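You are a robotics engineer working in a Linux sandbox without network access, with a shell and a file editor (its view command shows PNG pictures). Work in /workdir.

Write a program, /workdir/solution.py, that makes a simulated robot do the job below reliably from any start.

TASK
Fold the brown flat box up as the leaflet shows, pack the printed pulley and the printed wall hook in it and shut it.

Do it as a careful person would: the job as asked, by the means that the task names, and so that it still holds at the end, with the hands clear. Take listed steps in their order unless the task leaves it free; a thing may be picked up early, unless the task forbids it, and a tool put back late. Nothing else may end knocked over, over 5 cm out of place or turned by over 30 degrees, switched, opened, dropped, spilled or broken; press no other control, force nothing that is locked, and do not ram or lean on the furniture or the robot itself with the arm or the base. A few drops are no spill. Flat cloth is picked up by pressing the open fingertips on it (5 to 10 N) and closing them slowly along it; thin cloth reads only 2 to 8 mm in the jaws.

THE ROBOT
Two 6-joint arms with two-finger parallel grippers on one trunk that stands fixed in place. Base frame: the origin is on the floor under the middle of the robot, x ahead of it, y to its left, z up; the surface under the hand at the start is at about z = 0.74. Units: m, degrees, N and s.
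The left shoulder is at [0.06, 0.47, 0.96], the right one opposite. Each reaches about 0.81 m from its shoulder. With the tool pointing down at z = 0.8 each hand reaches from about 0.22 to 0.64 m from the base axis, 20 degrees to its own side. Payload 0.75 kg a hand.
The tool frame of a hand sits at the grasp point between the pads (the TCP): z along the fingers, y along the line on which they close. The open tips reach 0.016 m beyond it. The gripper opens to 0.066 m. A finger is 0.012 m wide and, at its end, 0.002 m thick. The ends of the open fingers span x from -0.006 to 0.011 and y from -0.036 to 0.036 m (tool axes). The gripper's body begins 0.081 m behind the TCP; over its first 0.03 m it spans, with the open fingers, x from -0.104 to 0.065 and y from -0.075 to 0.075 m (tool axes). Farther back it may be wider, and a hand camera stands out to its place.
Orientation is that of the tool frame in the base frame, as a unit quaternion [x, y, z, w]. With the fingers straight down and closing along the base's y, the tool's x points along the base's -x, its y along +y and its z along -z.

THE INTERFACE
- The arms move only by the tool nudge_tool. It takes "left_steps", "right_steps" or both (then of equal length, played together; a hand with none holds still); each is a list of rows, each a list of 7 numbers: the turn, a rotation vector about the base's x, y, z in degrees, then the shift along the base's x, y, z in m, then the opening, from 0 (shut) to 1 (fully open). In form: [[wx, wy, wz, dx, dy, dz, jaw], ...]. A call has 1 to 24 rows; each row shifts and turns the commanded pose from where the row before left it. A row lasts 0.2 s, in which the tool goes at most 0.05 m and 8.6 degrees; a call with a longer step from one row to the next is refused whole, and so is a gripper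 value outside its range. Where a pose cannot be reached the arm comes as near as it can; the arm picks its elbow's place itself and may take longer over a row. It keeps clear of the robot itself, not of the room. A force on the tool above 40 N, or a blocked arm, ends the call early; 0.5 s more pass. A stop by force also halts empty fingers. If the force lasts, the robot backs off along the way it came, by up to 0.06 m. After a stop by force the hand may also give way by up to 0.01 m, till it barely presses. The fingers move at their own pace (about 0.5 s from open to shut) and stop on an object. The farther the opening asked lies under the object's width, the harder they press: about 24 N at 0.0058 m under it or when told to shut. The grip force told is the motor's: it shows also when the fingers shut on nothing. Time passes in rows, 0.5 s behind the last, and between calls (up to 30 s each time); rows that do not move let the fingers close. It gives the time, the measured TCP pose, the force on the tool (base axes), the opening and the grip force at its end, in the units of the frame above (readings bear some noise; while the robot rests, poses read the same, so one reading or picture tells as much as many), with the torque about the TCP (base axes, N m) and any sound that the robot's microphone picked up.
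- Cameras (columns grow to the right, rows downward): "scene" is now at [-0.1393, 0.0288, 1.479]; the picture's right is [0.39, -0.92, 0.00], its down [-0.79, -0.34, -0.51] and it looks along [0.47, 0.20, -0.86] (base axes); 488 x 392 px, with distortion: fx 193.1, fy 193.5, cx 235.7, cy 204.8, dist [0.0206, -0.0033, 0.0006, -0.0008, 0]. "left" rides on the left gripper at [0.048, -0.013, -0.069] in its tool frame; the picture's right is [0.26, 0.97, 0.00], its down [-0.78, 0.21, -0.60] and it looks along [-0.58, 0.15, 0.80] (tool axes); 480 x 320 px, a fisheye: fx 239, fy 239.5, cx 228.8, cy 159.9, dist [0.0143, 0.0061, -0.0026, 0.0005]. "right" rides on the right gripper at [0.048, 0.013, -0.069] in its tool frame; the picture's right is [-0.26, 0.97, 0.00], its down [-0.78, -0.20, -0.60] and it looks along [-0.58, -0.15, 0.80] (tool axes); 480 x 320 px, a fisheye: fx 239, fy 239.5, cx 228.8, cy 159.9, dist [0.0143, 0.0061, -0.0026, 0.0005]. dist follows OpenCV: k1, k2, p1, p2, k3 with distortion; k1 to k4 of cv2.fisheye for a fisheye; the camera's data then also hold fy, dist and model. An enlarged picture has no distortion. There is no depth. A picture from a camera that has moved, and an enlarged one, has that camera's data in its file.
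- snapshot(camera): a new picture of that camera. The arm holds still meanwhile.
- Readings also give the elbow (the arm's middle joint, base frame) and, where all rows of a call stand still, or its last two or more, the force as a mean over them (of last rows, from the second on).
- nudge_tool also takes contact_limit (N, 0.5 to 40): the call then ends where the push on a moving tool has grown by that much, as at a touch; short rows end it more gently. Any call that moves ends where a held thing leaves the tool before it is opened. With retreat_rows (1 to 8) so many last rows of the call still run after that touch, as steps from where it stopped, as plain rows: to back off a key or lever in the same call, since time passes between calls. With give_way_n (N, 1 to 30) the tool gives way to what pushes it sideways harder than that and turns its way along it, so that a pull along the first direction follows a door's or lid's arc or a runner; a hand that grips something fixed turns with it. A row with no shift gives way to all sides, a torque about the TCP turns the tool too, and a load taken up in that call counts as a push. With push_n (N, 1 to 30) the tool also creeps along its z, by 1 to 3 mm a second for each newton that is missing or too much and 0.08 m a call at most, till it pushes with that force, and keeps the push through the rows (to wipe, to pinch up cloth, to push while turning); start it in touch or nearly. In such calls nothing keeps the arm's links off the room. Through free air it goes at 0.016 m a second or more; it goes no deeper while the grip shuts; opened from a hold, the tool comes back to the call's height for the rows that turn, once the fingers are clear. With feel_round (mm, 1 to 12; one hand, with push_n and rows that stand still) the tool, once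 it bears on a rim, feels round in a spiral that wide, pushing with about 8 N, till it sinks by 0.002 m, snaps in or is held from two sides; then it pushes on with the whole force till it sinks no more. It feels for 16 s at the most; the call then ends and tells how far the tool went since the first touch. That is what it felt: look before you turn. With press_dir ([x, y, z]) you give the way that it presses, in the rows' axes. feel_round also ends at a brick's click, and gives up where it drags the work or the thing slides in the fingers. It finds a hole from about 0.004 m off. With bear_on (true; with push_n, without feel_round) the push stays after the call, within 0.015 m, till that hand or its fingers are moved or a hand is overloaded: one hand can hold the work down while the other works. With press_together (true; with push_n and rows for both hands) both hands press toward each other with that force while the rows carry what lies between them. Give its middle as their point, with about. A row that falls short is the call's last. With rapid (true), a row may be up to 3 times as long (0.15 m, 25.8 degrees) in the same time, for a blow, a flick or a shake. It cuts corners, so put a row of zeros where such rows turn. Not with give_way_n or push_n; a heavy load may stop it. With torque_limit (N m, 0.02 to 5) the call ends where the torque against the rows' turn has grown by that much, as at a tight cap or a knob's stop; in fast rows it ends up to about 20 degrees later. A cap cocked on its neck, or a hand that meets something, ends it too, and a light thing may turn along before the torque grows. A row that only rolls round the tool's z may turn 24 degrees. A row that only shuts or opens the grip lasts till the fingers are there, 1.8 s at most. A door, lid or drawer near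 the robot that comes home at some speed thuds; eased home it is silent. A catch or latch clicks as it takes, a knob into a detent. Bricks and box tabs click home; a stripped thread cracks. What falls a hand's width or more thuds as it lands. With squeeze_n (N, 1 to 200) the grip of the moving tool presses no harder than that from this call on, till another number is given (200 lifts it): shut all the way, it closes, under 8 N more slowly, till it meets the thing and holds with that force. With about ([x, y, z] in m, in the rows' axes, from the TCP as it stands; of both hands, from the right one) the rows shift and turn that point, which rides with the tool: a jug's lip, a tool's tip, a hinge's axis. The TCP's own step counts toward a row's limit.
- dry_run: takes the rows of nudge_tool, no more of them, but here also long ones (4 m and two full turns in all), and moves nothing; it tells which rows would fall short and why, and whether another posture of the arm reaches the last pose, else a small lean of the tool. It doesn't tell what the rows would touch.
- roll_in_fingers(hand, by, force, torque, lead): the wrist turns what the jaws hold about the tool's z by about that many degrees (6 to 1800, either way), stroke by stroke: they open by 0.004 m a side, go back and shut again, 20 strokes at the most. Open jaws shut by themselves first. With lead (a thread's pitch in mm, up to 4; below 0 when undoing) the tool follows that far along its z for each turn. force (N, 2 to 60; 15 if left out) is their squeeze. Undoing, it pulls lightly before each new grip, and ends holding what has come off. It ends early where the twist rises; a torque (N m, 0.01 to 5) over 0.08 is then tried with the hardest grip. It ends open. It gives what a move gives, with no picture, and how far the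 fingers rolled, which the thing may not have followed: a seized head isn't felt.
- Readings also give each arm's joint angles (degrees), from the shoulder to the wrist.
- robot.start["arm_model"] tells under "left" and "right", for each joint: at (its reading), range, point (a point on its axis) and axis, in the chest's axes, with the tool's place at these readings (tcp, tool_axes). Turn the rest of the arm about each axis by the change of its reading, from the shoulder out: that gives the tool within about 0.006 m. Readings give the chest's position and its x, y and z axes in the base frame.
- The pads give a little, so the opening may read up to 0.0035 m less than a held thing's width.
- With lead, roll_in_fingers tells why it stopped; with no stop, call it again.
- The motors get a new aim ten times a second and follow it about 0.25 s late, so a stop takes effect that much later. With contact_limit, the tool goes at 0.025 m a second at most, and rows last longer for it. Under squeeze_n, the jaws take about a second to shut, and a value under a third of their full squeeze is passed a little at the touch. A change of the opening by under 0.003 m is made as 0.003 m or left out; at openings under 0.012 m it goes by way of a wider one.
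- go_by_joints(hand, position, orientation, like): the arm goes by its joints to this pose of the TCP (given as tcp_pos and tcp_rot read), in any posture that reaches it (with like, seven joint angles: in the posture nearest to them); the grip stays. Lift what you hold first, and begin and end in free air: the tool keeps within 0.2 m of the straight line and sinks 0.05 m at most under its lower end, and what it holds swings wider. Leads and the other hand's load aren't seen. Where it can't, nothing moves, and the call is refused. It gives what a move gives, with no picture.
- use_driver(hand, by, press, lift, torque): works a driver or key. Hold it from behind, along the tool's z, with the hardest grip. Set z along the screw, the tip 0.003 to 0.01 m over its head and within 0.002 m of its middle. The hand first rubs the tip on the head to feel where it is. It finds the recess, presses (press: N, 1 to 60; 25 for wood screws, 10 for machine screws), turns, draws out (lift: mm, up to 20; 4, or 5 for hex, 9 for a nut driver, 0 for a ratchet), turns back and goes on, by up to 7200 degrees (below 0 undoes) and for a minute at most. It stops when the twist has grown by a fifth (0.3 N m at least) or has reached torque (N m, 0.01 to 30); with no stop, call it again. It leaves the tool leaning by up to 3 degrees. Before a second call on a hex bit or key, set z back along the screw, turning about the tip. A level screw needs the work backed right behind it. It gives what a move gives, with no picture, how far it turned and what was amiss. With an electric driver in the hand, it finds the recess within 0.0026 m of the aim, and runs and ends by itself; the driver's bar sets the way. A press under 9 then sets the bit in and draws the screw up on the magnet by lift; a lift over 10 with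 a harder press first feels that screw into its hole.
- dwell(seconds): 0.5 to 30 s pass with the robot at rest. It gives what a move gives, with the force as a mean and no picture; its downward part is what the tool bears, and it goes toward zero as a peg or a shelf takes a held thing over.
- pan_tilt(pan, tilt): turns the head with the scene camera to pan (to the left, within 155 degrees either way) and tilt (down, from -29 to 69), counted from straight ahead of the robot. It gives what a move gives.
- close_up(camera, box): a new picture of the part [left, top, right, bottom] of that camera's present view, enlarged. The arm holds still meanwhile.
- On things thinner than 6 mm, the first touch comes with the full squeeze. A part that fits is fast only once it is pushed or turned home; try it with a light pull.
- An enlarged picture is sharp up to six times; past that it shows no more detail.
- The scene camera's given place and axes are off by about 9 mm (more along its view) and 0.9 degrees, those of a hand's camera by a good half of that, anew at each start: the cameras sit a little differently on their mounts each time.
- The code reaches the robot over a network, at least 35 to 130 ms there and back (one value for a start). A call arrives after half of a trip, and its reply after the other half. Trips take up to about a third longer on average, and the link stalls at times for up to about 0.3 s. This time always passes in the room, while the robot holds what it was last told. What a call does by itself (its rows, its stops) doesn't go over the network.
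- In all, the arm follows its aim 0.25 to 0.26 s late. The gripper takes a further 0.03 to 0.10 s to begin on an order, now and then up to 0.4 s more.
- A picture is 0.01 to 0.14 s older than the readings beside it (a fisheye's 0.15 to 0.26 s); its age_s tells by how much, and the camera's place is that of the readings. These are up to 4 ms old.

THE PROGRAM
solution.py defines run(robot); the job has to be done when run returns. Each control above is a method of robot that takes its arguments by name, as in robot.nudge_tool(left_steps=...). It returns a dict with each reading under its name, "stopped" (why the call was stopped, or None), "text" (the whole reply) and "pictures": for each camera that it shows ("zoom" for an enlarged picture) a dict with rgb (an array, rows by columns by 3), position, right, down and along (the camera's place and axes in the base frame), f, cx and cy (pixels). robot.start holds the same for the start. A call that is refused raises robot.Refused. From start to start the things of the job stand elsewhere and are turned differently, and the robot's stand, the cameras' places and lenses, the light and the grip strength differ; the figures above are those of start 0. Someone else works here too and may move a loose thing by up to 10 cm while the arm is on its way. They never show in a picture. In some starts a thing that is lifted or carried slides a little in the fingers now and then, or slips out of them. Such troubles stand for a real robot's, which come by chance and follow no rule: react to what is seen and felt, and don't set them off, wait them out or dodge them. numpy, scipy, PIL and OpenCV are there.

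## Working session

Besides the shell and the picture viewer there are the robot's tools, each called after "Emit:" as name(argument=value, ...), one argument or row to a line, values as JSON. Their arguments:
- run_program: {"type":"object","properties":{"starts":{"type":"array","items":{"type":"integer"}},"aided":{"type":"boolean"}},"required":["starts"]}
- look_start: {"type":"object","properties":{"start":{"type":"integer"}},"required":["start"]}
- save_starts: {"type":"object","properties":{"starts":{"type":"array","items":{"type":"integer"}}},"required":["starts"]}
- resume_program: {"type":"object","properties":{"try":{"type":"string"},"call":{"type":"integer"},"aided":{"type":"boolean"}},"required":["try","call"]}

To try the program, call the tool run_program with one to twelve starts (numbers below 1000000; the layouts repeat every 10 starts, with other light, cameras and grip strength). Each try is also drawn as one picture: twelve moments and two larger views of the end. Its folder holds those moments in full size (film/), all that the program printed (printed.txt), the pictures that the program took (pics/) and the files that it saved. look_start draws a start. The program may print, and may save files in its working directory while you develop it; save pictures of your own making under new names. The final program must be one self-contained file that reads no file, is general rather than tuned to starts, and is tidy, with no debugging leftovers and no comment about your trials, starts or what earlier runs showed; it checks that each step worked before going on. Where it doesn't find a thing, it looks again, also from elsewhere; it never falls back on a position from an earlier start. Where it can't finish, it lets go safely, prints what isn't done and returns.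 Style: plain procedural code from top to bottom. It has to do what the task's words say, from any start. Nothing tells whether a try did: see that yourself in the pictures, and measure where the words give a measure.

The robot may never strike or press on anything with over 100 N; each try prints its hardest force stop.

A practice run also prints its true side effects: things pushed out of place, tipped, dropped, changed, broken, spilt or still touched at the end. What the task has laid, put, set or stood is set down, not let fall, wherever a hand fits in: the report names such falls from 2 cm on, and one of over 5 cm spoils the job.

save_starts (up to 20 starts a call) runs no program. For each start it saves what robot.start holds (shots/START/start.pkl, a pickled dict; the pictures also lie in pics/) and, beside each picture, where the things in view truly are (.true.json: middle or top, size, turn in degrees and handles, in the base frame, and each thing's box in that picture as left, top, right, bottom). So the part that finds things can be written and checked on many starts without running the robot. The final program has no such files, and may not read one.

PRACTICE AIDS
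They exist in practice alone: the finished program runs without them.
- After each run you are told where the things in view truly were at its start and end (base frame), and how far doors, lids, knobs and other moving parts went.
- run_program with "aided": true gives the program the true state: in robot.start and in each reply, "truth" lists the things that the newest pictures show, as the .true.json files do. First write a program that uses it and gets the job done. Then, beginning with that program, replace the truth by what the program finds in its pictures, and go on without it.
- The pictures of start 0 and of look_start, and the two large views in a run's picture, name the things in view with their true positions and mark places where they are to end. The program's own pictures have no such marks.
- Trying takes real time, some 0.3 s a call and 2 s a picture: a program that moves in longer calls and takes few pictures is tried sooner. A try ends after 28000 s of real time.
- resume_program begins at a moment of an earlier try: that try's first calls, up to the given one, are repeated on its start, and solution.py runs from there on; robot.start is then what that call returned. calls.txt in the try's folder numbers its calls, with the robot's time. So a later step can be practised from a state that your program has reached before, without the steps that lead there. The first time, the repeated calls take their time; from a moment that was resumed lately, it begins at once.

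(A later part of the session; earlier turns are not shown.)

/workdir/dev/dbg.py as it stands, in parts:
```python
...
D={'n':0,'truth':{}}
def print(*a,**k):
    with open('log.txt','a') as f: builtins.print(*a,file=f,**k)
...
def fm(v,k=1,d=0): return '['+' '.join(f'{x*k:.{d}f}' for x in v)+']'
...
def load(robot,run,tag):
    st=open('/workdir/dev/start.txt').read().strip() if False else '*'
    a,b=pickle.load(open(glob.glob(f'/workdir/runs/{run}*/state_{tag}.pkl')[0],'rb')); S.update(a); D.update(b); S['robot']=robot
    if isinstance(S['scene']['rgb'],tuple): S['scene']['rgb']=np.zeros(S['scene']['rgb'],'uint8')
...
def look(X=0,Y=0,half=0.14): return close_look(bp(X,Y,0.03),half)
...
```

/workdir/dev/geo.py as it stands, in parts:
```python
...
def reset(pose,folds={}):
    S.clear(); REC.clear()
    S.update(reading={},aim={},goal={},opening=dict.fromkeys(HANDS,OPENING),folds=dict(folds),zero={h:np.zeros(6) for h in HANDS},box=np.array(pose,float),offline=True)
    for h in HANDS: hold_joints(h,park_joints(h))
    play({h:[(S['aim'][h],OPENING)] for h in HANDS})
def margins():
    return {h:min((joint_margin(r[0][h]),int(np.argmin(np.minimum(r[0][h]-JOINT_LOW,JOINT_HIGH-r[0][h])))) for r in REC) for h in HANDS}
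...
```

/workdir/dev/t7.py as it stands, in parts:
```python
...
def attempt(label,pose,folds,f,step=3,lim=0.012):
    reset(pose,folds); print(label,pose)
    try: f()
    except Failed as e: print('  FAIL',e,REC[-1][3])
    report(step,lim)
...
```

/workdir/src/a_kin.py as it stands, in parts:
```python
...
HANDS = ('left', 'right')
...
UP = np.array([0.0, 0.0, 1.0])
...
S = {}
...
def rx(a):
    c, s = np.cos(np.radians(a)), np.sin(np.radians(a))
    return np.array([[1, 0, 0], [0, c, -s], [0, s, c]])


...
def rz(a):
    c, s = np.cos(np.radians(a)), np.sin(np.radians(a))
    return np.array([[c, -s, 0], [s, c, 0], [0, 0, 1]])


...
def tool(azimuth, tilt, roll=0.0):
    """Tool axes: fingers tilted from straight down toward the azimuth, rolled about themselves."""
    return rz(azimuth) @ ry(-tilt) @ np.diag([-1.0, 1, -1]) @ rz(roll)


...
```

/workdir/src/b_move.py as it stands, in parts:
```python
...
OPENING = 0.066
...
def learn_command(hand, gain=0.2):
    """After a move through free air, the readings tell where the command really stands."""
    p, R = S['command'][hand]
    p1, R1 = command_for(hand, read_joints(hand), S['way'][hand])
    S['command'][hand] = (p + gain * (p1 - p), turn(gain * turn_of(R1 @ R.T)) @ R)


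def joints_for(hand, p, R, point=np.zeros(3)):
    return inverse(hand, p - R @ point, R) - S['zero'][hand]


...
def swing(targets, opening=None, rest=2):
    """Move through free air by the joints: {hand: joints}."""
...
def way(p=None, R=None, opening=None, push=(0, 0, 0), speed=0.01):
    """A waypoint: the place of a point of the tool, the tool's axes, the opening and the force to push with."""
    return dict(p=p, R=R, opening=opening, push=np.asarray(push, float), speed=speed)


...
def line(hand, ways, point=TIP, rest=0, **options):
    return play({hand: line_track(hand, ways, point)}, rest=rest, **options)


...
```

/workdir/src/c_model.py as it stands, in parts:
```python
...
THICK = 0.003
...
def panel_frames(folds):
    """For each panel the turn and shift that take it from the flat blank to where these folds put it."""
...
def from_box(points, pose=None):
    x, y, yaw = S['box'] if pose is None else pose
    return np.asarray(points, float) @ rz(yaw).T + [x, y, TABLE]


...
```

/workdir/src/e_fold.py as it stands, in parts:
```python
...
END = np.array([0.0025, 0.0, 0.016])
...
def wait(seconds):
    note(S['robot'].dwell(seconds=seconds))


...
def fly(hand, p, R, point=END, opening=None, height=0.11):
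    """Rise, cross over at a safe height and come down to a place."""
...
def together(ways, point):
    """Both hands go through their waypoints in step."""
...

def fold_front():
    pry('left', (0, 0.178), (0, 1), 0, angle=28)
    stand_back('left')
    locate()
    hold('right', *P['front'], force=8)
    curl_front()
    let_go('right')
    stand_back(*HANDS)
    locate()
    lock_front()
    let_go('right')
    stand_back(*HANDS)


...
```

```bash
cd /workdir; cat dev/mk.sh dev/dbg.py dev/l.sh dev/geo.py dev/t7.py dev/t8.py
```

```text
#!/bin/bash
cd /workdir; cat src/*.py dev/dbg.py - > solution.py

# ======== development aids
import builtins, pickle, glob, time
np.set_printoptions(precision=4,suppress=True,linewidth=200)
D={'n':0,'truth':{}}
def print(*a,**k):
    with open('log.txt','a') as f: builtins.print(*a,file=f,**k)
_note=note
def note(r):
    D['n']+=1
    for t in r.get('truth',[]): D['truth'][t['name'].replace('brown flat box ','')]=t
    if 'clock' in r:
        extra=[l for l in r['text'].split('\n') if not l.startswith(('clock','left_','right_','chest','head pan','left joints allow','right joints allow'))]
        if extra: print('   !',D['n'],[e[:90] for e in extra])
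    return _note(r)
SHORT={'right side':'sN','left side':'sF','right front ear':'fN','left front ear':'fF','right back ear':'bN','left back ear':'bF','front wall':'F','wall top':'T','inner wall':'I','back wall':'B','lid':'L','right lid wing':'wN','left lid wing':'wF','lid flap':'P'}
def fm(v,k=1,d=0): return '['+' '.join(f'{x*k:.{d}f}' for x in v)+']'
def truebox():
    b=D['truth']['brown flat box']; return np.array([*b['centre'][:2],(b['yaw'])%360-180])
def tstate(ang=None):
    T=D['truth']; b=T.get('brown flat box')
    if not b: return ''
    return ' '.join(['box',fm(to_box(b['centre']),1000),f"{truebox()[2]-S['box'][2]:.0f}/{b['tilt']}"]+[f"{s}={T[n]['now']:.0f}" for n,s in SHORT.items() if n in T and (s in ang.split() if ang else abs(T[n]['now'])>1.5)])
def show(h,tag='',ang=None,point=TIP):
    save(D['n'],True); p,R,_=S['goal'][h]; t=tip_at(h,point)
    print(D['n'],tag,h[0],'tip',fm(to_box(t),1000),'err',fm(to_box(t)-to_box(p+R@point),1000),'F',fm(np.array(S['reading'][h+'_force'])@rz(S['box'][2])),tstate(ang))
def save(tag,quiet=False):
    a={k:v for k,v in S.items() if k not in('robot','dbg')}
    a['reading']={k:v for k,v in a['reading'].items() if k not in('pictures','truth')}
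    if 'scene' in a: a['scene']={k:(v if k!='rgb' else v.shape) for k,v in a['scene'].items() if k!='brown'}
    pickle.dump((a,D),open(f'state_{tag}.pkl','wb'))
    if not quiet: print('SAVED',tag,'call',D['n'])
def load(robot,run,tag):
    st=open('/workdir/dev/start.txt').read().strip() if False else '*'
    a,b=pickle.load(open(glob.glob(f'/workdir/runs/{run}*/state_{tag}.pkl')[0],'rb')); S.update(a); D.update(b); S['robot']=robot
    if isinstance(S['scene']['rgb'],tuple): S['scene']['rgb']=np.zeros(S['scene']['rgb'],'uint8')
bp=lambda *p: from_box(p)
def look(X=0,Y=0,half=0.14): return close_look(bp(X,Y,0.03),half)
def bR(az,tilt,lean=0,roll=0):
    return rz(S['box'][2]) @ ry(lean) @ tool(az,tilt,roll)
def goto(hand,p,R,point=TIP,opening=None):
    swing({hand:joints_for(hand,p,R,point)},opening)

import sys as _sys
def where(skip=('line','attempt','wait','play','swing','where','_w','report','run','<module>','<lambda>')):
    f=_sys._getframe(1); out=[]
    while f:
        if f.f_code.co_name in globals() and f.f_code.co_name not in skip: out.append((f.f_code.co_name,f.f_lineno-f.f_code.co_firstlineno))
        f=f.f_back
    return out
_line,_wait,_locate,_standback=line,wait,locate,stand_back
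def _changes():
    T=D['truth']; b=T.get('brown flat box'); last=D.setdefault('last',{})
    if not b: return ''
    o=[]
    for n,s in SHORT.items():
        if n in T and s in D.get('ang','').split(): last[s]=T[n]['now']; o.append(f"{s}={last[s]:.1f}")
        elif n in T and abs(T[n]['now']-last.get(s,0))>1.5: last[s]=T[n]['now']; o.append(f"{s}={last[s]:.0f}")
    return ' '.join(['box',fm(to_box(b['centre']),1000),f"{(truebox()[2]-S['box'][2]+180)%360-180:.0f}/{b['tilt']:.0f}"]+o)
def line(hand,ways,point=TIP,rest=0,**o):
    t=_line(hand,ways,point,rest,**o); w=where() or [('run',0)]
    if not S.get('offline'):
        save(D['n'],True)
        if w[0][0] not in D.get('quiet',('fly','stand_back','let_go')):
            p,R,_=S['goal'][hand]; a=tip_at(hand,point); r=S['reading']
            print(D['n'],'%s:%d'%w[0],hand[0],fm(to_box(a),1000),'e',fm(to_box(a)-to_box(p+R@point),1000),'F',fm(np.array(r[hand+'_force'])@rz(S['box'][2])),f"g{gap(hand)*1000:.0f}/{r[hand+'_grasp_force']:.0f}",_changes())
            if D.get('film') and w[0][0] in D['film']: look(*D.get('at',(0,0,0.16)))
    return t
def locate(*a,**k):
    r=_locate(*a,**k) if not S.get('offline') else 999
    if not S.get('offline'): save(D['n'],True); print(D['n'],'located',fm(S['box'],1,3),r,tstate(),'t=%.0f'%S['reading']['clock'])
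    return r
#!/bin/bash
cd /workdir; d=$(ls -d runs/* | tail -1); echo $d; cat $d/log.txt | cut -c1-260; python3 dev/sheet.py l "${1:-:}" ${2:-4} ${3:-1} >/dev/null 2>&1
# offline kinematic checker: records the tracks instead of sending them
exec(open('/workdir/dev/off.py').read())
from scipy.spatial import ConvexHull
import itertools
def boxpts(x,y,z): return np.array(list(itertools.product(x,y,z)),float)
def pieces(hand,g):
    out={}
    for s in (1,-1):
        pts=np.vstack([boxpts((-.003,.0085),(g/2,g/2+.002),(.016,)),boxpts((-.028,.032),(g/2,g/2+.028),(-.05,)),boxpts((-.028,.032),(g/2,g/2+.028),(-.075,))])
        out['fing%+d'%s]=pts*[1,s,1]
    c=0.013*(1 if hand=='right' else -1)
    out['rail']=boxpts((-.02,.032),(-.075,.075),(-.105,-.075)); out['motor']=boxpts((-.035,.035),(-.04,.04),(-.13,-.095))
    out['brack']=boxpts((-.105,-.03),(-.022,.022),(-.14,-.083)); out['cam']=boxpts((.035,.065),(c-.015,c+.015),(-.095,-.062))
    out['wrist']=boxpts((-.03,.03),(-.03,.03),(-.23,-.13))
    return out
def edgepts(P,step=0.006):
    H=ConvexHull(P); E={tuple(sorted((t[i],t[(i+1)%3]))) for t in H.simplices for i in range(3)}
    return np.vstack([np.linspace(P[a],P[b],2+int(np.linalg.norm(P[a]-P[b])/step)) for a,b in E]),np.unique(H.equations.round(6),axis=0)
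_c={}
def body(hand,q,g):
    key=(hand,round(g,3))
    if key not in _c: _c[key]={k:edgepts(v) for k,v in pieces(hand,key[1]).items()}
    p,R=forward(hand,q); out={k:(pts@R.T+p,np.c_[eq[:,:3]@R.T,eq[:,3]-eq[:,:3]@R.T@p]) for k,(pts,eq) in _c[key].items()}
    if 'fore' not in _c: _c['fore']=edgepts(boxpts((-.3,-.03),(-.035,.035),(-.03,.03)),0.015)
    F=rz(q[0])@ry(q[1]+q[2]-90); w=p-TOOL_LENGTH*R[:,2]; pts,eq=_c['fore']
    out['fore']=(pts@F.T+w,np.c_[eq[:,:3]@F.T,eq[:,3]-eq[:,:3]@F.T@w])
    return out
def sd(a,b): return min((a[0]@b[1][:,:3].T+b[1][:,3]).max(1).min(),(b[0]@a[1][:,:3].T+a[1][:,3]).max(1).min())
def closest(A,B):
    return min((sd(a,b),ka,kb) for ka,a in A.items() for kb,b in B.items())
_p={n:edgepts(np.array([[x,y,z] for x,y in v[3] for z in (0,THICK)])) for n,v in PANELS.items()}
def boxbody(folds,pose=None,names=None):
    pose=S['box'] if pose is None else pose; out={}
    for n,(A,a) in panel_frames(folds).items():
        if names and n not in names: continue
        R=rz(pose[2])@A; p=from_box(a,pose); pts,eq=_p[n]
        out[n]=(pts@R.T+p,np.c_[eq[:,:3]@R.T,eq[:,3]-eq[:,:3]@R.T@p])
    return out
PLAT={'plat':edgepts(boxpts((-.1,.212),(-.7,.7),(.76,.812)),0.02)}
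REC=[]; YIELD=YIELD*0
def play(tracks,rest=0,**o):
    for i in range(max(len(t) for t in tracks.values())):
        for h,t in tracks.items(): S['aim'][h],S['opening'][h]=t[min(i,len(t)-1)]
        REC.append((dict(S['aim']),dict(S['opening']),dict(S['folds']),(list(tracks)[0][0] if len(tracks)==1 else 'b')+' '+S.get('tag','')+'>'.join('%s:%d'%w for w in where()[::-1][:S.get('depth',1)])))
    for h in HANDS:
        p,R=forward(h,S['aim'][h]) if h not in S['goal'] or not S['goal'][h][2].any() else S['goal'][h][:2]
        S['reading'].update({h+'_tcp_pos':p,h+'_tcp_rot':Rotation.from_matrix(R).as_quat(),h+'_finger_gap':S['opening'][h],h+'_grasp_force':10,h+'_force':np.zeros(3)})
    return 'click'
def learn_command(*a): pass
def wait(*a): pass
def show(*a,**k): pass
def reset(pose,folds={}):
    S.clear(); REC.clear()
    S.update(reading={},aim={},goal={},opening=dict.fromkeys(HANDS,OPENING),folds=dict(folds),zero={h:np.zeros(6) for h in HANDS},box=np.array(pose,float),offline=True)
    for h in HANDS: hold_joints(h,park_joints(h))
    play({h:[(S['aim'][h],OPENING)] for h in HANDS})
def margins():
    return {h:min((joint_margin(r[0][h]),int(np.argmin(np.minimum(r[0][h]-JOINT_LOW,JOINT_HIGH-r[0][h])))) for r in REC) for h in HANDS}
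def report(step=1,lim=0.015):
    res={}
    for i,(q,g,folds,tag) in enumerate(REC[::step]):
        B={h:body(h,q[h],g[h]) for h in HANDS}; X=boxbody(folds)
        items={'hh':closest(B['left'],B['right'])}
        for h in HANDS:
            nf={k:v for k,v in B[h].items() if not k.startswith('fing')}
            items[h[0]+'box']=closest(nf,X); items[h[0]+'plat']=closest(B[h],PLAT)
            items[h[0]+'table']=min((v[0][:,2].min()-TABLE,k) for k,v in nf.items())
            if tag[0] not in (h[0],'b'): items[h[0]+'fing']=closest({k:v for k,v in B[h].items() if k.startswith('fing')},{k:v for k,v in X.items() if k not in ('bottom','lid')})
            m=np.minimum(q[h]-JOINT_LOW,JOINT_HIGH-q[h]); items[h[0]+'joint']=(m.min()/1000,'j%d'%m.argmin())
        for k,v in items.items():
            if (tag,k) not in res or v[0]<res[tag,k][0]: res[tag,k]=(*v,i*step)
    for tag in dict.fromkeys(t for t,_ in res):
        o=' | '.join(f"{k} {v[0]*1000:.0f} {' '.join(map(str,v[1:]))}" for (t,k),v in res.items() if t==tag and v[0]<(0.005 if 'joint' in k else lim))
        if o: print(' ',tag,o)
    print('rows',len(REC))
def draw(i,az=-150,el=30,scale=1300,size=(480,400),folds=None):
    q,g,f,tag=REC[i]; polys=[]
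    V=np.array([[np.sin(np.radians(-az)),np.cos(np.radians(az)),0],[0,0,0],[0,0,0]],float); d=-np.array([np.cos(np.radians(az))*np.cos(np.radians(el)),np.sin(np.radians(az))*np.cos(np.radians(el)),np.sin(np.radians(el))])
    V[2]=d; V[0]=unit(np.cross(d,UP)); V[1]=np.cross(d,V[0]); V=V@rz(S['box'][2]).T; c=from_box([0,-0.03,0.08])
    im=np.full((size[1],size[0],3),230,'uint8'); zb=np.full(im.shape[:2],9.)
    yy,xx=np.mgrid[:size[1],:size[0]]; O=c+((xx-size[0]/2)[...,None]*V[0]+(yy-size[1]/2)[...,None]*V[1])/scale
    for col,B in (((90,90,200),body('left',q['left'],g['left'])),((90,160,90),body('right',q['right'],g['right'])),((220,170,110),boxbody(folds or f))):
        for k,(pts,eq) in B.items():
            uv=(pts-c)@V[:2].T*scale+np.array(size)/2; u0,v0=np.clip(uv.min(0).astype(int)-1,0,size); u1,v1=np.clip(uv.max(0).astype(int)+2,0,size)
            if u1<=u0 or v1<=v0: continue
            den=eq[:,:3]@V[2]; den[abs(den)<1e-9]=1e-9; t=-(O[v0:v1,u0:u1]@eq[:,:3].T+eq[:,3])/den
            tin=np.where(den<0,t,-9); hit=(tin.max(2)<np.where(den>0,t,9).min(2))&(tin.max(2)<zb[v0:v1,u0:u1])
            sh=0.55+0.45*np.abs(eq[:,:3]@unit([0.3,0.5,0.8]))[tin.argmax(2)]
            im[v0:v1,u0:u1][hit]=(sh[hit][:,None]*col).astype('uint8'); zb[v0:v1,u0:u1][hit]=tin.max(2)[hit]
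    cv2.putText(im,f'{i} {tag}',(4,14),0,0.45,(0,0,0)); return im
exec(open('/workdir/dev/geo.py').read())
def attempt(label,pose,folds,f,step=3,lim=0.012):
    reset(pose,folds); print(label,pose)
    try: f()
    except Failed as e: print('  FAIL',e,REC[-1][3])
    report(step,lim)
if __name__=='__main__':
  for pose in ((0.43,-0.06,-10),(0.43,-0.07,0),(0.425,-0.05,-20)):
    attempt('sides',pose,{},lambda:(fold_side(-1),fold_side(1)))
    attempt('back ears',pose,{'near side':81,'far side':81},lambda:fold_ears('right'))
  F={'near side':81,'far side':81,'near back ear':90,'far back ear':90}
  for pose in ((0.42,0.03,0),(0.42,0.03,10)):
    attempt('front',pose,F,lambda:(fold_ears('left'),fold_front()))
__name__='x'
exec(open('/workdir/dev/t7.py').read())
F={'near side':81,'far side':81,'near back ear':86,'far back ear':86,'near front ear':80,'far front ear':80,'front':80,'inner':56}
attempt('front',(0.425,0.07,0),F,lambda:(lock_front()),lim=0.008)
```

```bash
cd /workdir; ls runs | tail -8; ls runs/039_start6 runs/039_start6/pics | head -40; ls pics shots | head -30; cat runs/039_start6/log.txt | cut -c1-220; cat dev/sheet.py dev/off.py
```

```text
033_start6
034_start6
035_start6
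036_start6
037_start6
038_start6
039_start6
040_start6
runs/039_start6:
calls.txt
film
film.png
log.txt
pics
printed.txt
solution.py
state_252.pkl
state_254.pkl
state_255.pkl
state_256.pkl
state_257.pkl
state_258.pkl
state_259.pkl
state_261.pkl
state_262.pkl
state_263.pkl
state_264.pkl
state_265.pkl
state_267.pkl
state_269.pkl

runs/039_start6/pics:
306_zoom.json
306_zoom.png
314_zoom.json
314_zoom.png
321_zoom.json
321_zoom.png
324_zoom.json
324_zoom.png
pics:

shots:
0
1
2
3
4
5
6
7
8
9
252 run:0 l [5 71 82] e [5 -2 7] F [0 1 -8] g30/0 box [3 -1 1] -0/0 sN=91.0 sF=89.8 F=89.7 T=72.0 I=106.8
[array([ -41.044 ,   36.8033,   82.4222,   -1.4231,   60.4791, -132.4201]), array([-41.4783,  37.3811,  81.338 ,  -1.4231,  60.9855,  47.1457])]
254 run:0 l [4 67 80] e [4 -3 10] F [-11 9 1] g50/0 box [3 -1 1] -0/0 sN=90.8 sF=89.5 F=89.7 T=72.0 I=106.8
255 run:0 l [4 66 63] e [4 -4 11] F [2 0 5] g50/0 box [3 -1 1] -0/0 sN=90.8 sF=89.5 F=89.7 T=72.0 I=106.8
256 run:0 l [-0 69 53] e [-0 -1 1] F [-4 3 6] g50/0 box [3 -1 1] -0/0 sN=90.8 sF=89.5 F=89.7 T=72.0 I=106.8
   ! 257 ['heard: click, click']
257 run:0 l [0 69 52] e [0 -1 -0] F [-4 3 11] g50/1 box [3 -1 1] -0/0 sN=90.7 sF=89.4 F=89.5 T=80.8 I=98.2
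258 run:0 l [0 69 52] e [0 -1 -0] F [2 -2 18] g50/1 box [3 -1 1] -0/0 sN=90.7 sF=89.4 F=89.5 T=80.8 I=98.2
259 run:0 l [0 69 51] e [0 -1 -1] F [-3 3 24] g50/1 box [3 -1 1] -0/0 sN=90.7 sF=89.4 F=89.4 T=83.0 I=96.1
261 run:0 l [3 67 78] e [3 -4 8] F [-1 -0 -8] g50/0 box [4 -1 1] -0/0 sN=90.7 sF=89.4 bN=83 F=89.4 T=83.6 I=95.4
262 run:0 r [2 -70 42] e [2 4 4] F [5 6 -9] g50/0 box [3 -1 1] -0/0 sN=90.6 sF=89.7 bF=84 F=89.4 T=83.6 I=95.4
267 located [0.426 0.070 -0.083] 64 box [3 1 1] 0/0 sN=91 sF=90 fN=90 fF=90 bN=83 bF=84 F=89 T=84 I=95 t=506
269 located [0.426 0.070 0.004] 67 box [3 1 1] -0/0 sN=91 sF=90 fN=90 fF=90 bN=83 bF=84 F=89 T=84 I=95 t=527
import sys,glob,os
from PIL import Image,ImageDraw
import numpy as np
run=sorted(glob.glob('/workdir/runs/*'))[-1] if sys.argv[1]=='l' else glob.glob(f'/workdir/runs/{int(sys.argv[1]):03d}_*')[0]
fs=[f for f in sorted(glob.glob(run+'/pics/*.png')) if not os.path.basename(f).startswith('000')]
sel=sys.argv[2] if len(sys.argv)>2 else ':'
fs=eval(f'fs[{sel}]') if ':' in sel else [fs[int(i)] for i in sel.split(',')]
c=int(sys.argv[3]) if len(sys.argv)>3 else min(4,len(fs))
sc=float(sys.argv[4]) if len(sys.argv)>4 else 1
w,h=int(488*sc),int(392*sc)
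W=Image.new('RGB',(w*c,h*((len(fs)+c-1)//c)))
for i,f in enumerate(fs):
    im=Image.open(f).convert('RGB'); a=np.array(im)/255.; a=np.clip(a/np.percentile(a,99.5),0,1)**0.7; im=Image.fromarray((a*255).astype('uint8'))
    k=min(w/im.width,h/im.height); im=im.resize((int(im.width*k),int(im.height*k)),Image.LANCZOS)
    ImageDraw.Draw(im).text((3,3),os.path.basename(f)[:-4],fill=(255,255,0))
    W.paste(im,((i%c)*w,(i//c)*h))
W.save('/tmp/all.png'); print(run,len(fs))
import sys,json,glob
exec(''.join(open(f).read() for f in sorted(glob.glob('/workdir/src/*.py')))+open('/workdir/dev/dbg.py').read())
from PIL import Image
print=builtins.print
def getpic(f):
    p=json.load(open(f[:-4]+'.json')); p={k:(np.array(v) if isinstance(v,list) else v) for k,v in p.items()}
    p['rgb']=np.array(Image.open(f).convert('RGB')); return p
def bright(a):
    a=a/255.; return np.ascontiguousarray((np.clip(a/np.percentile(a,99.5),0,1)**0.7*255).astype('uint8'))
def sheet(ims,c=4,f='/tmp/all.png'):
    h=max(i.shape[0] for i in ims); w=max(i.shape[1] for i in ims); W=np.zeros((h*((len(ims)+c-1)//c),w*min(c,len(ims)),3),'uint8')
    for k,i in enumerate(ims): W[k//c*h:k//c*h+i.shape[0],k%c*w:k%c*w+i.shape[1]]=i
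    Image.fromarray(W).save(f)
```

View /workdir/start0/pics/000_scene.png

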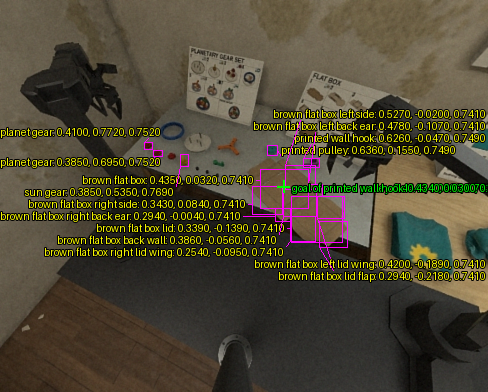

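```bash
cd /workdir; cat > src/f_lid.py <<'EOF'


# ---------------------------------------------------------------- the back wall, the wings and the flap

# Tool axes in the flat blank: fingers along the lid toward the bottom, one on each face of the card.
ALONG_LID = np.array([[-1.0, 0, 0], [0, 0, 1], [0, 1, 0]])
LID_WORK = {'back': 62, 'lid': 6}


def at_panel(name, folds, point, R, opening=None, tipped=0.0, **options):
    """A waypoint that rides with a panel; the box may be tipped over its front edge."""
    A, a = panel_frames(folds)[name]
    T, edge = rx(-tipped), np.array([0, 0.078, 0])
    return way(from_box(T @ (A @ point + a - edge) + edge), rz(S['box'][2]) @ T @ A @ R, opening, **options)


def on_front_wall(tipped=0.0, height=0.02, **options):
    return at_panel('bottom', {}, [0, 0.0735, height], tool(0, 0), tipped=tipped, **options)


def take_front_wall():
    above = on_front_wall(height=0.065)
    fly('left', above['p'], above['R'], END, 0.04)
    line('left', [on_front_wall()], END)
    line('left', [way(opening=0)], END, rest=2)


def raise_back():
    """Tip the box so that a finger gets under the lid, and swing the back wall up by it."""
    def under(back, tipped=0.0, depth=0.065, opening=0.016, **options):
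        return at_panel('lid', {'back': back}, [0, depth - 0.308, min(opening / 2, 0.008)], ALONG_LID, opening, tipped, **options)

    line('left', [on_front_wall(t, speed=0.005) for t in (5, 10, 15)], END)
    first = under(0, 15, -0.02, OPENING)
    fly('right', first['p'], first['R'], END, OPENING, 0.16)
    line('right', [under(0, 15, opening=OPENING), under(0, 15)], END)
    together({'left': [on_front_wall(t, speed=0.003) for t in (10, 5, 0)] + [way(push=-6 * UP)],
              'right': [under(b, t, speed=0.004) for b, t in ((12, 10), (24, 5), (36, 0))]}, END)
    line('right', [under(b, speed=0.006) for b in range(44, 101, 8)], END)
    wait(6)
    line('right', [under(b) for b in range(92, 59, -8)] + [under(56, opening=OPENING), under(56, 0, -0.02, OPENING)], END)
    S['folds'].update(back=52, lid=6)


def fold_wing(s):
    """Turn a wing in by its faces, then pinch it toward the lid so that it stays at a right angle."""
    name = ('far' if s > 0 else 'near') + ' wing'

    def grip(angle, out=0.0, opening=None):
        R = rz(s * 25) @ ALONG_LID
        return at_panel(name, {**LID_WORK, name: angle}, [s * 0.098, -0.228, THICK / 2] - out * R[:, 2], R, opening)

    def pinch(angle, out=0.0, wider=0.0):
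        c, n = np.cos(np.radians(angle / 2)), np.sin(np.radians(angle / 2))
        across, outward = np.array([s * c, 0, n]), np.array([s * n, 0, -c])
        along = np.cos(np.radians(30)) * np.array([0, 1, 0]) - np.sin(np.radians(30)) * outward
        R = np.column_stack([np.cross(across, along), across, along])
        opening = 2 * 0.028 * c + THICK * n
        middle = np.array([s * (0.077 - 0.028), -0.225, 0]) + across * opening / 2 - s * 0.006 * R[:, 0]
        return at_panel('lid', LID_WORK, middle - out * along, R, np.clip(opening + wider, 0, OPENING), speed=0.006)

    first = grip(0, 0.05)
    fly('right', first['p'], first['R'], END, OPENING, 0.2)
    line('right', [grip(0), grip(0, opening=0)], END, rest=2)
    line('right', [grip(a) for a in np.linspace(10, 100, 10)], END)
    wait(6)
    line('right', [grip(a) for a in (90, 80, 70, 60)] + [grip(60, opening=0.03), grip(60, 0.06)], END)
    first = pinch(60, 0.06, 0.02)
    swing({'right': joints_for('right', first['p'], first['R'], END)}, OPENING)
    line('right', [pinch(60, 0, 0.02), pinch(60)], END)
    line('right', [pinch(a) for a in np.linspace(70, 150, 9)], END, rest=2)
    wait(10)
    line('right', [pinch(a) for a in (130, 110, 90)] + [pinch(85, 0, 0.02), pinch(85, 0.06, 0.02)], END)
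    S['folds'][name] = 88


def fold_flap():
    def grip(back, angle, out=0.0, opening=None):
        return at_panel('flap', {'back': back, 'lid': 6, 'flap': angle}, [0, -0.285 - out, THICK / 2], ALONG_LID, opening)

    first = grip(54, 0, 0.05)
    fly('right', first['p'], first['R'], END, OPENING, 0.2)
    line('right', [grip(54, 0), grip(54, 0, opening=0)], END, rest=2)
    line('right', [grip(54 - a / 10, a) for a in np.linspace(10, 90, 9)], END)
    wait(6)
    line('right', [grip(46, a) for a in (80, 70, 60)] + [grip(46, 54, opening=0.04), grip(46, 54, 0.05)], END)
    S['folds'].update(flap=54, back=46)
EOF
cat > dev/t8.py <<'EOF'
__name__='x'
exec(open('/workdir/dev/t7.py').read())
F={n:90 for n in ('near side','far side','near back ear','far back ear','near front ear','far front ear','front','top','inner')}
for pose in ((0.426,0.07,0),(0.42,0.0,-15),(0.42,0.0,-30)):
    attempt('lid',pose,F,lambda:(take_front_wall(),raise_back(),fold_wing(-1),fold_wing(1),fold_flap()),lim=0.008)
EOF
sed -i 's/^def fold_front():/def fold_front():/' src/e_fold.py; tail -c 100 src/e_fold.py | od -c | tail -2; echo >> src/e_fold.py; time python3 dev/t8.py
```

```text
0000140   r   e   e  \n
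0000144
lid (0.426, 0.07, 0)
  FAIL a place is out of the right arm's reach b raise_back:9
  r raise_back:7 lfing -5 fing-1 front 27
  r raise_back:8 lfing -5 fing-1 front 39
rows 62
lid (0.42, 0.0, -15)
  FAIL a place is out of the right arm's reach b raise_back:9
  r raise_back:7 lfing -5 fing-1 front 30
  r raise_back:8 lfing -5 fing-1 front 42
rows 64
lid (0.42, 0.0, -30)
  FAIL a place is out of the right arm's reach b raise_back:9
  r raise_back:7 lfing -5 fing-1 front 30 | rjoint -2 j2 42
  r raise_back:8 lfing -5 fing-1 front 45 | rplat -14 rail plat 48 | rjoint 2 j2 45
  b raise_back:9 rplat -1 rail plat 57
rows 68
real	0m1.801s
user	0m1.709s
sys	0m0.120s
```

```bash
cd /workdir; cat > /tmp/t.py <<'EOF'
__name__='x'
exec(open('/workdir/dev/t7.py').read())
F={n:90 for n in ('near side','far side','near back ear','far back ear','near front ear','far front ear','front','top','inner')}
for pose in ((0.426,0.07,0),(0.45,0.07,10),(0.42,0.0,-15)):
  reset(pose,F); print(pose)
  for b,t in ((0,15),(24,5),(36,0),(50,0),(70,0),(100,0)):
    w=at_panel('lid', {'back': b}, [0, 0.065 - 0.308, 0.008], ALONG_LID, 0.016, t)
    print(b,t,joints_for('right',w['p'],w['R'],END).round(), joints_for('left',on_front_wall(t)['p'],on_front_wall(t)['R'],END).round())
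EOF
python3 /tmp/t.py
```

```text
(0.426, 0.07, 0)
0 15 [ 15.  40. 111.  96.  70. -61.] [-36.  37.  94. -18.  42. -23.]
24 5 [ 20.  32. 111.  86.  56. -46.] [-40.  40.  87.  -5.  51. -37.]
36 0 [ 23.  29. 108.  78.  50. -35.] [-42.  42.  83.   0.  56. -42.]
50 0 [31. 25. 99. 51. 45. -2.] [-42.  42.  83.   0.  56. -42.]
70 0 [43. 32. 73. 17. 62. 36.] [-42.  42.  83.   0.  56. -42.]
100 0 [ 55.  65.  11.  -6. 112.  54.] [-42.  42.  83.   0.  56. -42.]
(0.45, 0.07, 10)
0 15 [ 13.  51.  84.  82.  77. -44.] [-36.  37.  94. -16.  40. -34.]
24 5 [ 17.  44.  85.  70.  67. -33.] [-39.  41.  85.  -4.  51. -47.]
36 0 [ 20.  41.  84.  63.  63. -26.] [-41.  43.  80.   0.  57. -51.]
50 0 [27. 37. 77. 45. 61. -4.] [-41.  43.  80.   0.  57. -51.]
70 0 [39. 43. 53. 18. 74. 25.] [-41.  43.  80.   0.  57. -51.]
100 0 [ 54.  65.  11.  -8. 110.  42.] [-41.  43.  80.   0.  57. -51.]
(0.42, 0.0, -15)
0 15 [ 10.  32. 140. 113.  72. -82.] [-41.  48.  72. -17.  55. -17.]
24 5 [ 17.  19. 139. 108.  52. -66.] [-44.  51.  64.  -5.  62. -27.]
36 0 [ 21.  15. 136. 101.  42. -54.] [-46.  53.  60.   0.  67. -31.]
50 0 [ 30.   9. 125.  62.  31.  -6.] [-46.  53.  60.   0.  67. -31.]
70 0 [42. 17. 99. 15. 49. 48.] [-46.  53.  60.   0.  67. -31.]
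100 0 [ 52.  64.  11.  -4. 114.  66.] [-46.  53.  60.   0.  67. -31.]
```

```bash
cd /workdir; python3 - <<'EOF'
import re
s=open('src/f_lid.py').read()
a=s.index('def raise_back'); b=s.index('def fold_wing')
s=s[:a]+'''def raise_back():
    """Tip the box so that a finger gets under the lid, and swing the back wall up by it."""
    def under(back, tipped=0.0, depth=0.07, clear=0.0, **options):
        R = rx(0.28 * back) @ ALONG_LID
        tip = np.array([0, depth - 0.308, -clear])
        return at_panel('lid', {'back': back}, tip + R[:, 1] * OPENING / 2, R, OPENING, tipped, **options)

    line('left', [on_front_wall(t, speed=0.005) for t in (5, 10, 15)], END)
    first = under(0, 15, -0.02, 0.025)
    fly('right', first['p'], first['R'], END, OPENING, 0.16)
    line('right', [under(0, 15, clear=0.025), under(0, 15)], END)
    together({'left': [on_front_wall(t, speed=0.003) for t in (10, 5, 0)] + [way(push=-6 * UP)],
              'right': [under(b, t, speed=0.004) for b, t in ((12, 10), (24, 5), (36, 0))]}, END)
    line('right', [under(b, speed=0.006) for b in range(44, 101, 8)], END)
    wait(6)
    line('right', [under(b) for b in range(92, 51, -8)] + [under(48, clear=0.01), under(48, 0, -0.02, 0.01)], END)
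    S['folds'].update(back=52, lid=6)


'''+s[b:]
open('src/f_lid.py','w').write(s)
EOF
sed -i 's/for pose in .*/for pose in ((0.426,0.07,0),(0.42,0.0,0),(0.42,0.0,-15),(0.42,0.02,-30)):/' dev/t8.py; python3 dev/t8.py | grep -v 'lfing -5 fing-1 front [0-9]*$'
```

```text
lid (0.426, 0.07, 0)
  FAIL a place is out of the right arm's reach b raise_back:11
rows 63
lid (0.42, 0.0, 0)
  FAIL a place is out of the right arm's reach r fold_wing:25
  r raise_back:13 lfing -5 fing-1 inner 66
  r raise_back:15 lfing -5 fing-1 inner 99
  r fold_wing:18 lfing -5 fing-1 inner 132
  r fold_wing:19 lfing -5 fing-1 inner 144
  r fold_wing:20 lfing -5 fing-1 inner 153
  r fold_wing:22 lfing -5 fing-1 inner 174
  r fold_wing:24 lfing -5 fing-1 inner 189
  r fold_wing:25 lfing -5 fing-1 inner 216 | rbox 3 rail flap 225
rows 226
lid (0.42, 0.0, -15)
  FAIL a place is out of the right arm's reach r fold_wing:24
  r raise_back:13 lfing -5 fing-1 inner 66
  r raise_back:15 lfing -5 fing-1 inner 99
  r fold_wing:18 lfing -5 fing-1 inner 132
  r fold_wing:19 lfing -5 fing-1 inner 147
  r fold_wing:20 lfing -5 fing-1 inner 159
  r fold_wing:22 lfing -5 fing-1 inner 177
  r fold_wing:24 lfing -5 fing-1 inner 195 | rjoint -3 j4 225
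rows 226
lid (0.42, 0.02, -30)
  FAIL a place is out of the right arm's reach r fold_wing:19
  r raise_back:9 lfing -5 fing-1 front 30 | rplat -8 rail plat 45 | rjoint 2 j2 45
  r raise_back:10 lfing -5 fing-1 front 48 | rplat -14 rail plat 51
  r raise_back:13 lfing -5 fing-1 inner 72 | rjoint 1 j4 81
  r raise_back:15 lfing -5 fing-1 inner 105 | rjoint 3 j4 117
  r fold_wing:18 lfing -5 fing-1 inner 135
  r fold_wing:19 lfing -5 fing-1 inner 156
rows 164
```

```bash
cd /workdir; cat > /tmp/t.py <<'EOF'
__name__='x'
exec(open('/workdir/dev/t7.py').read())
F={n:90 for n in ('near side','far side','near back ear','far back ear','near front ear','far front ear','front','top','inner')}
def grip(s,angle,W,lean=25):
    name = ('far' if s > 0 else 'near') + ' wing'
    R = rz(s * lean) @ ALONG_LID
    return at_panel(name, {**W, name: angle}, [s * 0.098, -0.228, THICK / 2], R)
def pinch(s,angle,W,al=30,flip=False):
    c, n = np.cos(np.radians(angle / 2)), np.sin(np.radians(angle / 2))
    across, outward = np.array([s * c, 0, n]), np.array([s * n, 0, -c])
    along = np.cos(np.radians(al)) * np.array([0, 1, 0]) - np.sin(np.radians(al)) * outward
    R = np.column_stack([np.cross(across, along), across, along])
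    opening = 2 * 0.028 * c + THICK * n
    middle = np.array([s * (0.077 - 0.028), -0.225, 0]) + across * opening / 2
    return at_panel('lid', W, middle, R@rz(180*flip))
def J(w): return fm(joints_for('right',w['p'],w['R'],END))
for pose in ((0.42,0.0,0),(0.42,0.0,15),(0.42,0.0,-15),(0.40,0.03,0)):
 for W in ({'back':62,'lid':6},{'back':75,'lid':6}):
  reset(pose,F); print(pose,W)
  for s in (-1,1):
    print('  ',s,'grip',*[J(grip(s,a,W)) for a in (0,50,100)],'pinch',*[J(pinch(s,a,W)) for a in (60,100,150)])
EOF
python3 /tmp/t.py
```

```text
(0.42, 0.0, 0) {'back': 62, 'lid': 6}
   -1 grip [56 4 126 -28 21 85] [58 15 104 -15 52 119] [50 26 83 2 75 149] pinch [38 9 130 99 25 -108] [44 8 129 106 11 -93] [50 8 125 -38 8 76]
   1 grip [25 69 11 32 112 29] [34 66 11 12 114 -16] [41 45 50 -5 83 -58] pinch [21 42 72 53 73 58] [23 48 60 46 84 48] [25 53 46 38 97 33]
(0.42, 0.0, 0) {'back': 75, 'lid': 6}
   -1 grip [63 12 110 -28 42 83] [63 26 84 -20 73 121] [56 40 60 -5 96 155] pinch [47 10 118 37 19 -43] [52 11 116 -5 17 19] [57 14 111 -32 30 68]
   1 grip [31 68 11 22 117 37] [40 67 11 2 120 -11] [47 66 11 -15 111 -57] pinch [28 45 58 39 77 77] [29 54 40 36 93 66] [31 69 11 32 115 54]
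(0.42, 0.0, 15) {'back': 62, 'lid': 6}
   -1 grip [43 5 124 18 19 17] [50 14 105 -10 48 94] [46 29 79 -0 77 130] pinch [28 16 118 75 42 -102] [32 13 121 77 29 -83] [38 11 120 55 16 -35]
   1 grip [28 70 11 28 117 17] [35 67 11 8 115 -30] [41 58 25 -4 94 -74] pinch [22 67 23 49 99 68] [24 73 11 46 110 56] [27 72 11 37 118 33]
(0.42, 0.0, 15) {'back': 75, 'lid': 6}
   -1 grip [54 9 113 -16 33 52] [59 22 91 -21 64 104] [54 39 62 -9 92 139] pinch [38 14 111 48 34 -72] [43 13 113 34 24 -38] [48 14 110 -6 23 26]
   1 grip [34 69 11 18 120 23] [42 68 11 -2 120 -25] [48 66 11 -16 107 -71] pinch [29 70 11 39 103 80] [30 70 11 35 112 63] [33 69 11 28 120 41]
(0.42, 0.0, -15) {'back': 62, 'lid': 6}
   -1 grip [68 8 120 -42 34 120] [64 18 98 -17 60 141] [54 26 84 3 74 167] pinch [54 6 134 171 10 -158] [59 7 130 -105 12 139] [62 9 123 -63 25 121]
   1 grip [24 43 63 32 83 28] [33 48 46 13 94 -5] [42 37 64 -5 79 -41] pinch [22 29 97 63 55 55] [23 33 88 53 65 47] [25 37 78 42 76 35]
(0.42, 0.0, -15) {'back': 75, 'lid': 6}
   -1 grip [70 18 101 -30 54 103] [66 33 73 -17 82 136] [57 43 55 -1 99 172] pinch [58 10 118 -17 15 29] [62 13 113 -38 26 69] [65 17 105 -39 42 93]
   1 grip [30 58 29 24 104 46] [38 66 11 7 120 4] [47 65 11 -12 115 -42] pinch [28 32 83 43 59 81] [29 38 71 38 73 69] [31 45 57 32 88 54]
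(0.4, 0.03, 0) {'back': 62, 'lid': 6}
   -1 grip [62 7 123 -32 24 94] [62 17 100 -16 55 124] [54 28 80 2 77 153] pinch [45 10 129 106 20 -110] [51 9 127 118 6 -100] [56 10 123 -49 11 92]
   1 grip [29 69 11 32 110 32] [37 67 11 12 113 -12] [45 47 47 -5 85 -54] pinch [25 41 74 55 70 59] [26 46 63 47 81 49] [29 52 49 39 94 35]
(0.4, 0.03, 0) {'back': 75, 'lid': 6}
   -1 grip [67 15 105 -28 45 87] [67 30 78 -19 76 123] [59 44 53 -4 99 159] pinch [53 12 115 28 17 -30] [58 13 113 -15 19 32] [62 16 107 -34 33 74]
   1 grip [34 68 11 23 115 40] [43 67 11 4 120 -7] [50 66 11 -14 112 -54] pinch [31 45 59 39 74 80] [32 54 42 36 90 69] [35 69 11 32 113 57]
```

```bash
cd /workdir; cat >> /tmp/t.py <<'EOF'
print('-----')
def marg(q): return min((q-np.array([-170,-100,30,-170,20,-165])).min(),(np.array([170,62,160,170,118,165])-q).min())
W={'back':56,'lid':6}
def under(back,tipped=0.0,depth=0.07):
    R = rx(0.28 * back) @ ALONG_LID
    return at_panel('lid', {'back': back}, np.array([0, depth - 0.308, 0]) + R[:, 1] * OPENING / 2, R, OPENING, tipped)
def flap(back,a): return at_panel('flap', {'back': back, 'lid': 6, 'flap': a}, [0, -0.285, THICK / 2], ALONG_LID)
jobs={'raise':lambda:[under(*a) for a in ((0,15,-.02),(0,15),(36,),(50,),(70,),(100,),(48,0,-.02))],
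 'near':lambda:[grip(-1,a,W) for a in (0,50,100)]+[pinch(-1,a,W,25) for a in (60,100,150)],
 'far':lambda:[grip(1,a,W) for a in (0,50,100)]+[pinch(1,a,W,25) for a in (60,100,150)],
 'flap':lambda:[flap(54,0),flap(50,45),flap(45,90)]}
res={k:[] for k in jobs}
for x in (0.38,0.40,0.42,0.44,0.46,0.48):
 for y in (-0.03,0,0.03,0.06,0.09):
  for yaw in (-30,-20,-10,0,10,20):
    S['box']=np.array([x,y,yaw]); l=marg(joints_for('left',on_front_wall()['p'],on_front_wall()['R'],END))
    for k,f in jobs.items(): res[k].append((round(min(l,*[marg(joints_for('right',w['p'],w['R'],END)) for w in f()])),x,y,yaw))
for k in res: print(k,sorted(res[k])[::-1][:10])
print(sorted([(min(a[0],b[0]),a[1:]) for a,b in zip(res['near'],res['far'])])[::-1][:5])
print(sorted([(min(a[0],b[0]),a[1:]) for a,b in zip(res['near'],res['raise'])])[::-1][:5])
print(sorted([(min(a[0],b[0]),a[1:]) for a,b in zip(res['flap'],res['far'])])[::-1][:5])
EOF
python3 /tmp/t.py | sed -n '/-----/,$p'
```

```text
-----
raise [(22, 0.38, 0.03, 10), (21, 0.38, 0.03, 0), (19, 0.4, 0.03, 10), (19, 0.4, 0.03, 0), (19, 0.38, 0.06, 0), (18, 0.38, 0, 10), (17, 0.38, 0, 0), (16, 0.42, 0.03, 0), (16, 0.4, 0, 10), (15, 0.4, 0.06, -10)]
near [(8, 0.48, 0.03, 20), (7, 0.48, 0.06, 20), (7, 0.46, 0, 20), (7, 0.44, -0.03, 20), (6, 0.48, 0, 20), (6, 0.46, 0.03, 20), (6, 0.42, -0.03, 20), (5, 0.46, 0.09, 20), (5, 0.46, 0.06, 20), (5, 0.44, 0, 20)]
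far [(20, 0.38, 0.06, -20), (19, 0.4, 0.06, -20), (19, 0.38, 0.03, -10), (18, 0.38, 0.09, -20), (18, 0.38, 0.03, -20), (17, 0.4, 0.09, -20), (16, 0.42, 0.06, -20), (16, 0.4, 0.03, -10), (16, 0.38, 0.06, -10), (15, 0.4, 0.03, -20)]
flap [(15, 0.38, -0.03, 20), (13, 0.4, -0.03, 20), (12, 0.38, 0, 20), (12, 0.38, -0.03, 10), (11, 0.4, -0.03, 10), (10, 0.42, -0.03, 20), (9, 0.42, -0.03, 10), (8, 0.4, 0, 20), (7, 0.44, -0.03, 20), (7, 0.38, 0, 10)]
[(-2, (0.4, 0.09, -30)), (-3, (0.38, 0.09, -30)), (-3, (0.38, 0.06, -30)), (-4, (0.42, 0.09, -30)), (-4, (0.4, 0.06, -30))]
[(6, (0.42, -0.03, 20)), (4, (0.42, 0, 20)), (4, (0.4, -0.03, 20)), (3, (0.44, 0, 20)), (3, (0.44, -0.03, 20))]
[(7, (0.38, -0.03, 0)), (6, (0.4, -0.03, 0)), (4, (0.42, -0.03, 0)), (3, (0.38, -0.03, -10)), (2, (0.38, 0, 0))]
```

```bash
cd /workdir; python3 - <<'EOF'
s=open('src/f_lid.py').read()
s=s.replace("LID_WORK = {'back': 62, 'lid': 6}","LID_WORK = {'back': 56, 'lid': 6}")
s=s.replace("np.radians(30)","np.radians(25)")
s=s.replace('''def raise_back():''','''def carry_box(pose):
    """Slide the box by its front wall."""
    start, ways = S['box'], []
    for t in np.linspace(0.25, 1, 4):
        S['box'] = start + t * (np.array(pose) - start)
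        ways.append(on_front_wall(speed=0.01))
    line('left', ways, END, rest=2)


def raise_back():''')
open('src/f_lid.py','w').write(s)
EOF
cat > dev/t8.py <<'EOF'
__name__='x'
exec(open('/workdir/dev/t7.py').read())
F={n:90 for n in ('near side','far side','near back ear','far back ear','near front ear','far front ear','front','top','inner')}
attempt('lid',(0.426,0.07,0),F,lambda:(take_front_wall(),carry_box((0.40,0.02,5)),raise_back(),carry_box((0.45,0,20)),fold_wing(-1),carry_box((0.39,0.04,-15)),fold_wing(1),carry_box((0.39,-0.02,10)),fold_flap()),lim=0.008)
print(margins())
EOF
python3 dev/t8.py | grep -v 'lfing -5 fing-1 [a-z]* [0-9]*$'; cat runs/040_start6/log.txt | cut -c1-200; sed -n '/^def run/,$p' runs/040_start6/solution.py
```

```text
lid (0.426, 0.07, 0)
  l carry_box:6 rfing -13 fing-1 flap 408
  r fold_wing:18 lfing -7 fing-1 top 144
  r fold_wing:19 lfing -7 fing-1 top 150 | rbox -10 rail flap 300
  r fold_wing:20 lfing -7 fing-1 top 162 | rbox -9 rail flap 303
  r fold_wing:22 lfing -7 fing-1 top 180
  r fold_wing:24 lfing -7 fing-1 top 198
  r fold_wing:25 lfing -7 fing-1 top 219 | rbox -15 rail flap 363
  r fold_wing:26 lfing -7 fing-1 top 231 | rbox -22 brack flap 384
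  r fold_wing:28 lfing -7 fing-1 top 249 | rbox -22 brack flap 387
rows 470
{'left': (np.float64(17.47673645455565), 1), 'right': (np.float64(13.767064630764509), 4)}
272 run:0 l [0 72 20] e [0 -2 -0] F [3 -2 12] g8/22 box [4 -1 1] -0/0 bN=82.5 I=97
   ! 275 ['stops so far: 1, the hardest at 40 N', 'stopped in row 10 (right hand): the force on the tool passed its limit at 40 N (the readin']
FAILED a move was stopped: stopped in row 10 (right hand): the force on the tool passed its limit at 40 N (the readings are from after the stop) (hand on the other arm); the commanded pose is now the 
def run(robot):
    load(robot,'039_start6',269)
    S['folds'].update(front=90, top=90, inner=90)
    S['folds'].update({side + ' ' + name: 90 for side in ('near', 'far') for name in ('side', 'front ear')})
    try:
        D['film']=[]; D['ang']='bN'
        for h in HANDS: learn_command(h,0.7)
        fly('left',from_box([0,0.0735,0.065]),box_tool(0,0),END,0.04)
        line('left',[way(from_box([0,0.0735,0.02])),way(opening=0),way(push=-4*UP)],END,rest=3)
        s=-1
        def at(angle,force=0,r=0.04):
            along = np.array([-s * np.sin(np.radians(angle)), -np.cos(np.radians(angle)), 0]); n=np.array([-s*np.cos(np.radians(angle)),np.sin(np.radians(angle)),0])
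            return way(from_box([s * 0.0815, -0.0735, 0.036] + r * along-0.006*n), push=force*box_vector(n),speed=0.006)
        fly('right',at(60)['p'],box_tool(150,0),END,0)
        line('right',[at(a) for a in (80,100,120,135)],END); look(0,-0.05,0.1)
        line('right',[at(145,1)],END); look(0,-0.05,0.1)
        line('right',[at(155,2)],END); look(0,-0.05,0.1)
        line('right',[at(165,4)],END); look(0,-0.05,0.1)
        wait(8)
        line('right',[at(a) for a in (135,110,85,65)],END)
        stand_back('right')
        D['ang']='B L P'
        for a in (8,15,22):
            R=rz(S['box'][2])@rx(-a)@tool(0,0); c=np.array([0,0.078,0.0])
            line('left',[way(from_box(c+rx(-a)@([0,0.0735,0.02]-c)),R,push=-3*UP)],END,rest=2)
        look(0,-0.1,0.22)
    except Failed as e: print('FAILED',e); look()
```

```bash
cd /workdir; cat >> dev/t8.py <<'EOF'
EOF
sed -i "s/REC.append((dict(S\['aim'\]),dict(S\['opening'\]),dict(S\['folds'\]),/REC.append((dict(S['aim']),dict(S['opening']),dict(S['folds'],pose=S['box'].copy()),/" dev/geo.py
sed -i "s/pose=S\['box'\] if pose is None else pose; out={}/pose=folds.get('pose',S['box']); out={}/" dev/geo.py
python3 dev/t8.py | grep -v 'lfing -[57] fing-1 [a-z]* [0-9]*$'
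```

```text
lid (0.426, 0.07, 0)
  l carry_box:6 rfing -13 fing-1 flap 408
  r fold_wing:25 lfing -5 fing-1 inner 219 | rbox 8 rail flap 228
  r fold_wing:26 lfing -5 fing-1 inner 231 | rbox 8 rail flap 237
  r fold_wing:28 lfing -5 fing-1 inner 249 | rbox 8 rail flap 258
rows 470
{'left': (np.float64(17.47673645455565), 1), 'right': (np.float64(13.767064630764509), 4)}
```

```bash
cd /workdir; sed -i 's/pinch(85, 0.06, 0.02)\]/pinch(85, 0.06, 0.02), way(from_box([0, -0.21, 0.23]), speed=0.02)]/' src/f_lid.py; python3 dev/t8.py | grep -v 'lfing -[57] fing-1 [a-z]* [0-9]*$'; dev/mk.sh <<'EOF'
def run(robot):
    load(robot,'039_start6',269)
    S['folds'].update(front=90, top=90, inner=90)
    S['folds'].update({side + ' ' + name: 90 for side in ('near', 'far') for name in ('side', 'front ear', 'back ear')})
    try:
        D['film']=['raise_back']; D['ang']='B L bN bF'; D['at']=(0,-0.1,0.22)
        for h in HANDS: learn_command(h,0.7)
        take_front_wall(); carry_box((0.40,0.02,5)); raise_back()
    except Failed as e: print('FAILED',e); look()
EOF
```

```text
lid (0.426, 0.07, 0)
  r fold_wing:25 lfing -5 fing-1 inner 219 | rbox 8 rail flap 228
  r fold_wing:26 lfing -5 fing-1 inner 231 | rbox 8 rail flap 237
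  r fold_wing:28 lfing -5 fing-1 inner 249 | rbox 8 rail flap 258
rows 478
{'left': (np.float64(17.47673645455565), 1), 'right': (np.float64(13.767064630764509), 4)}
```

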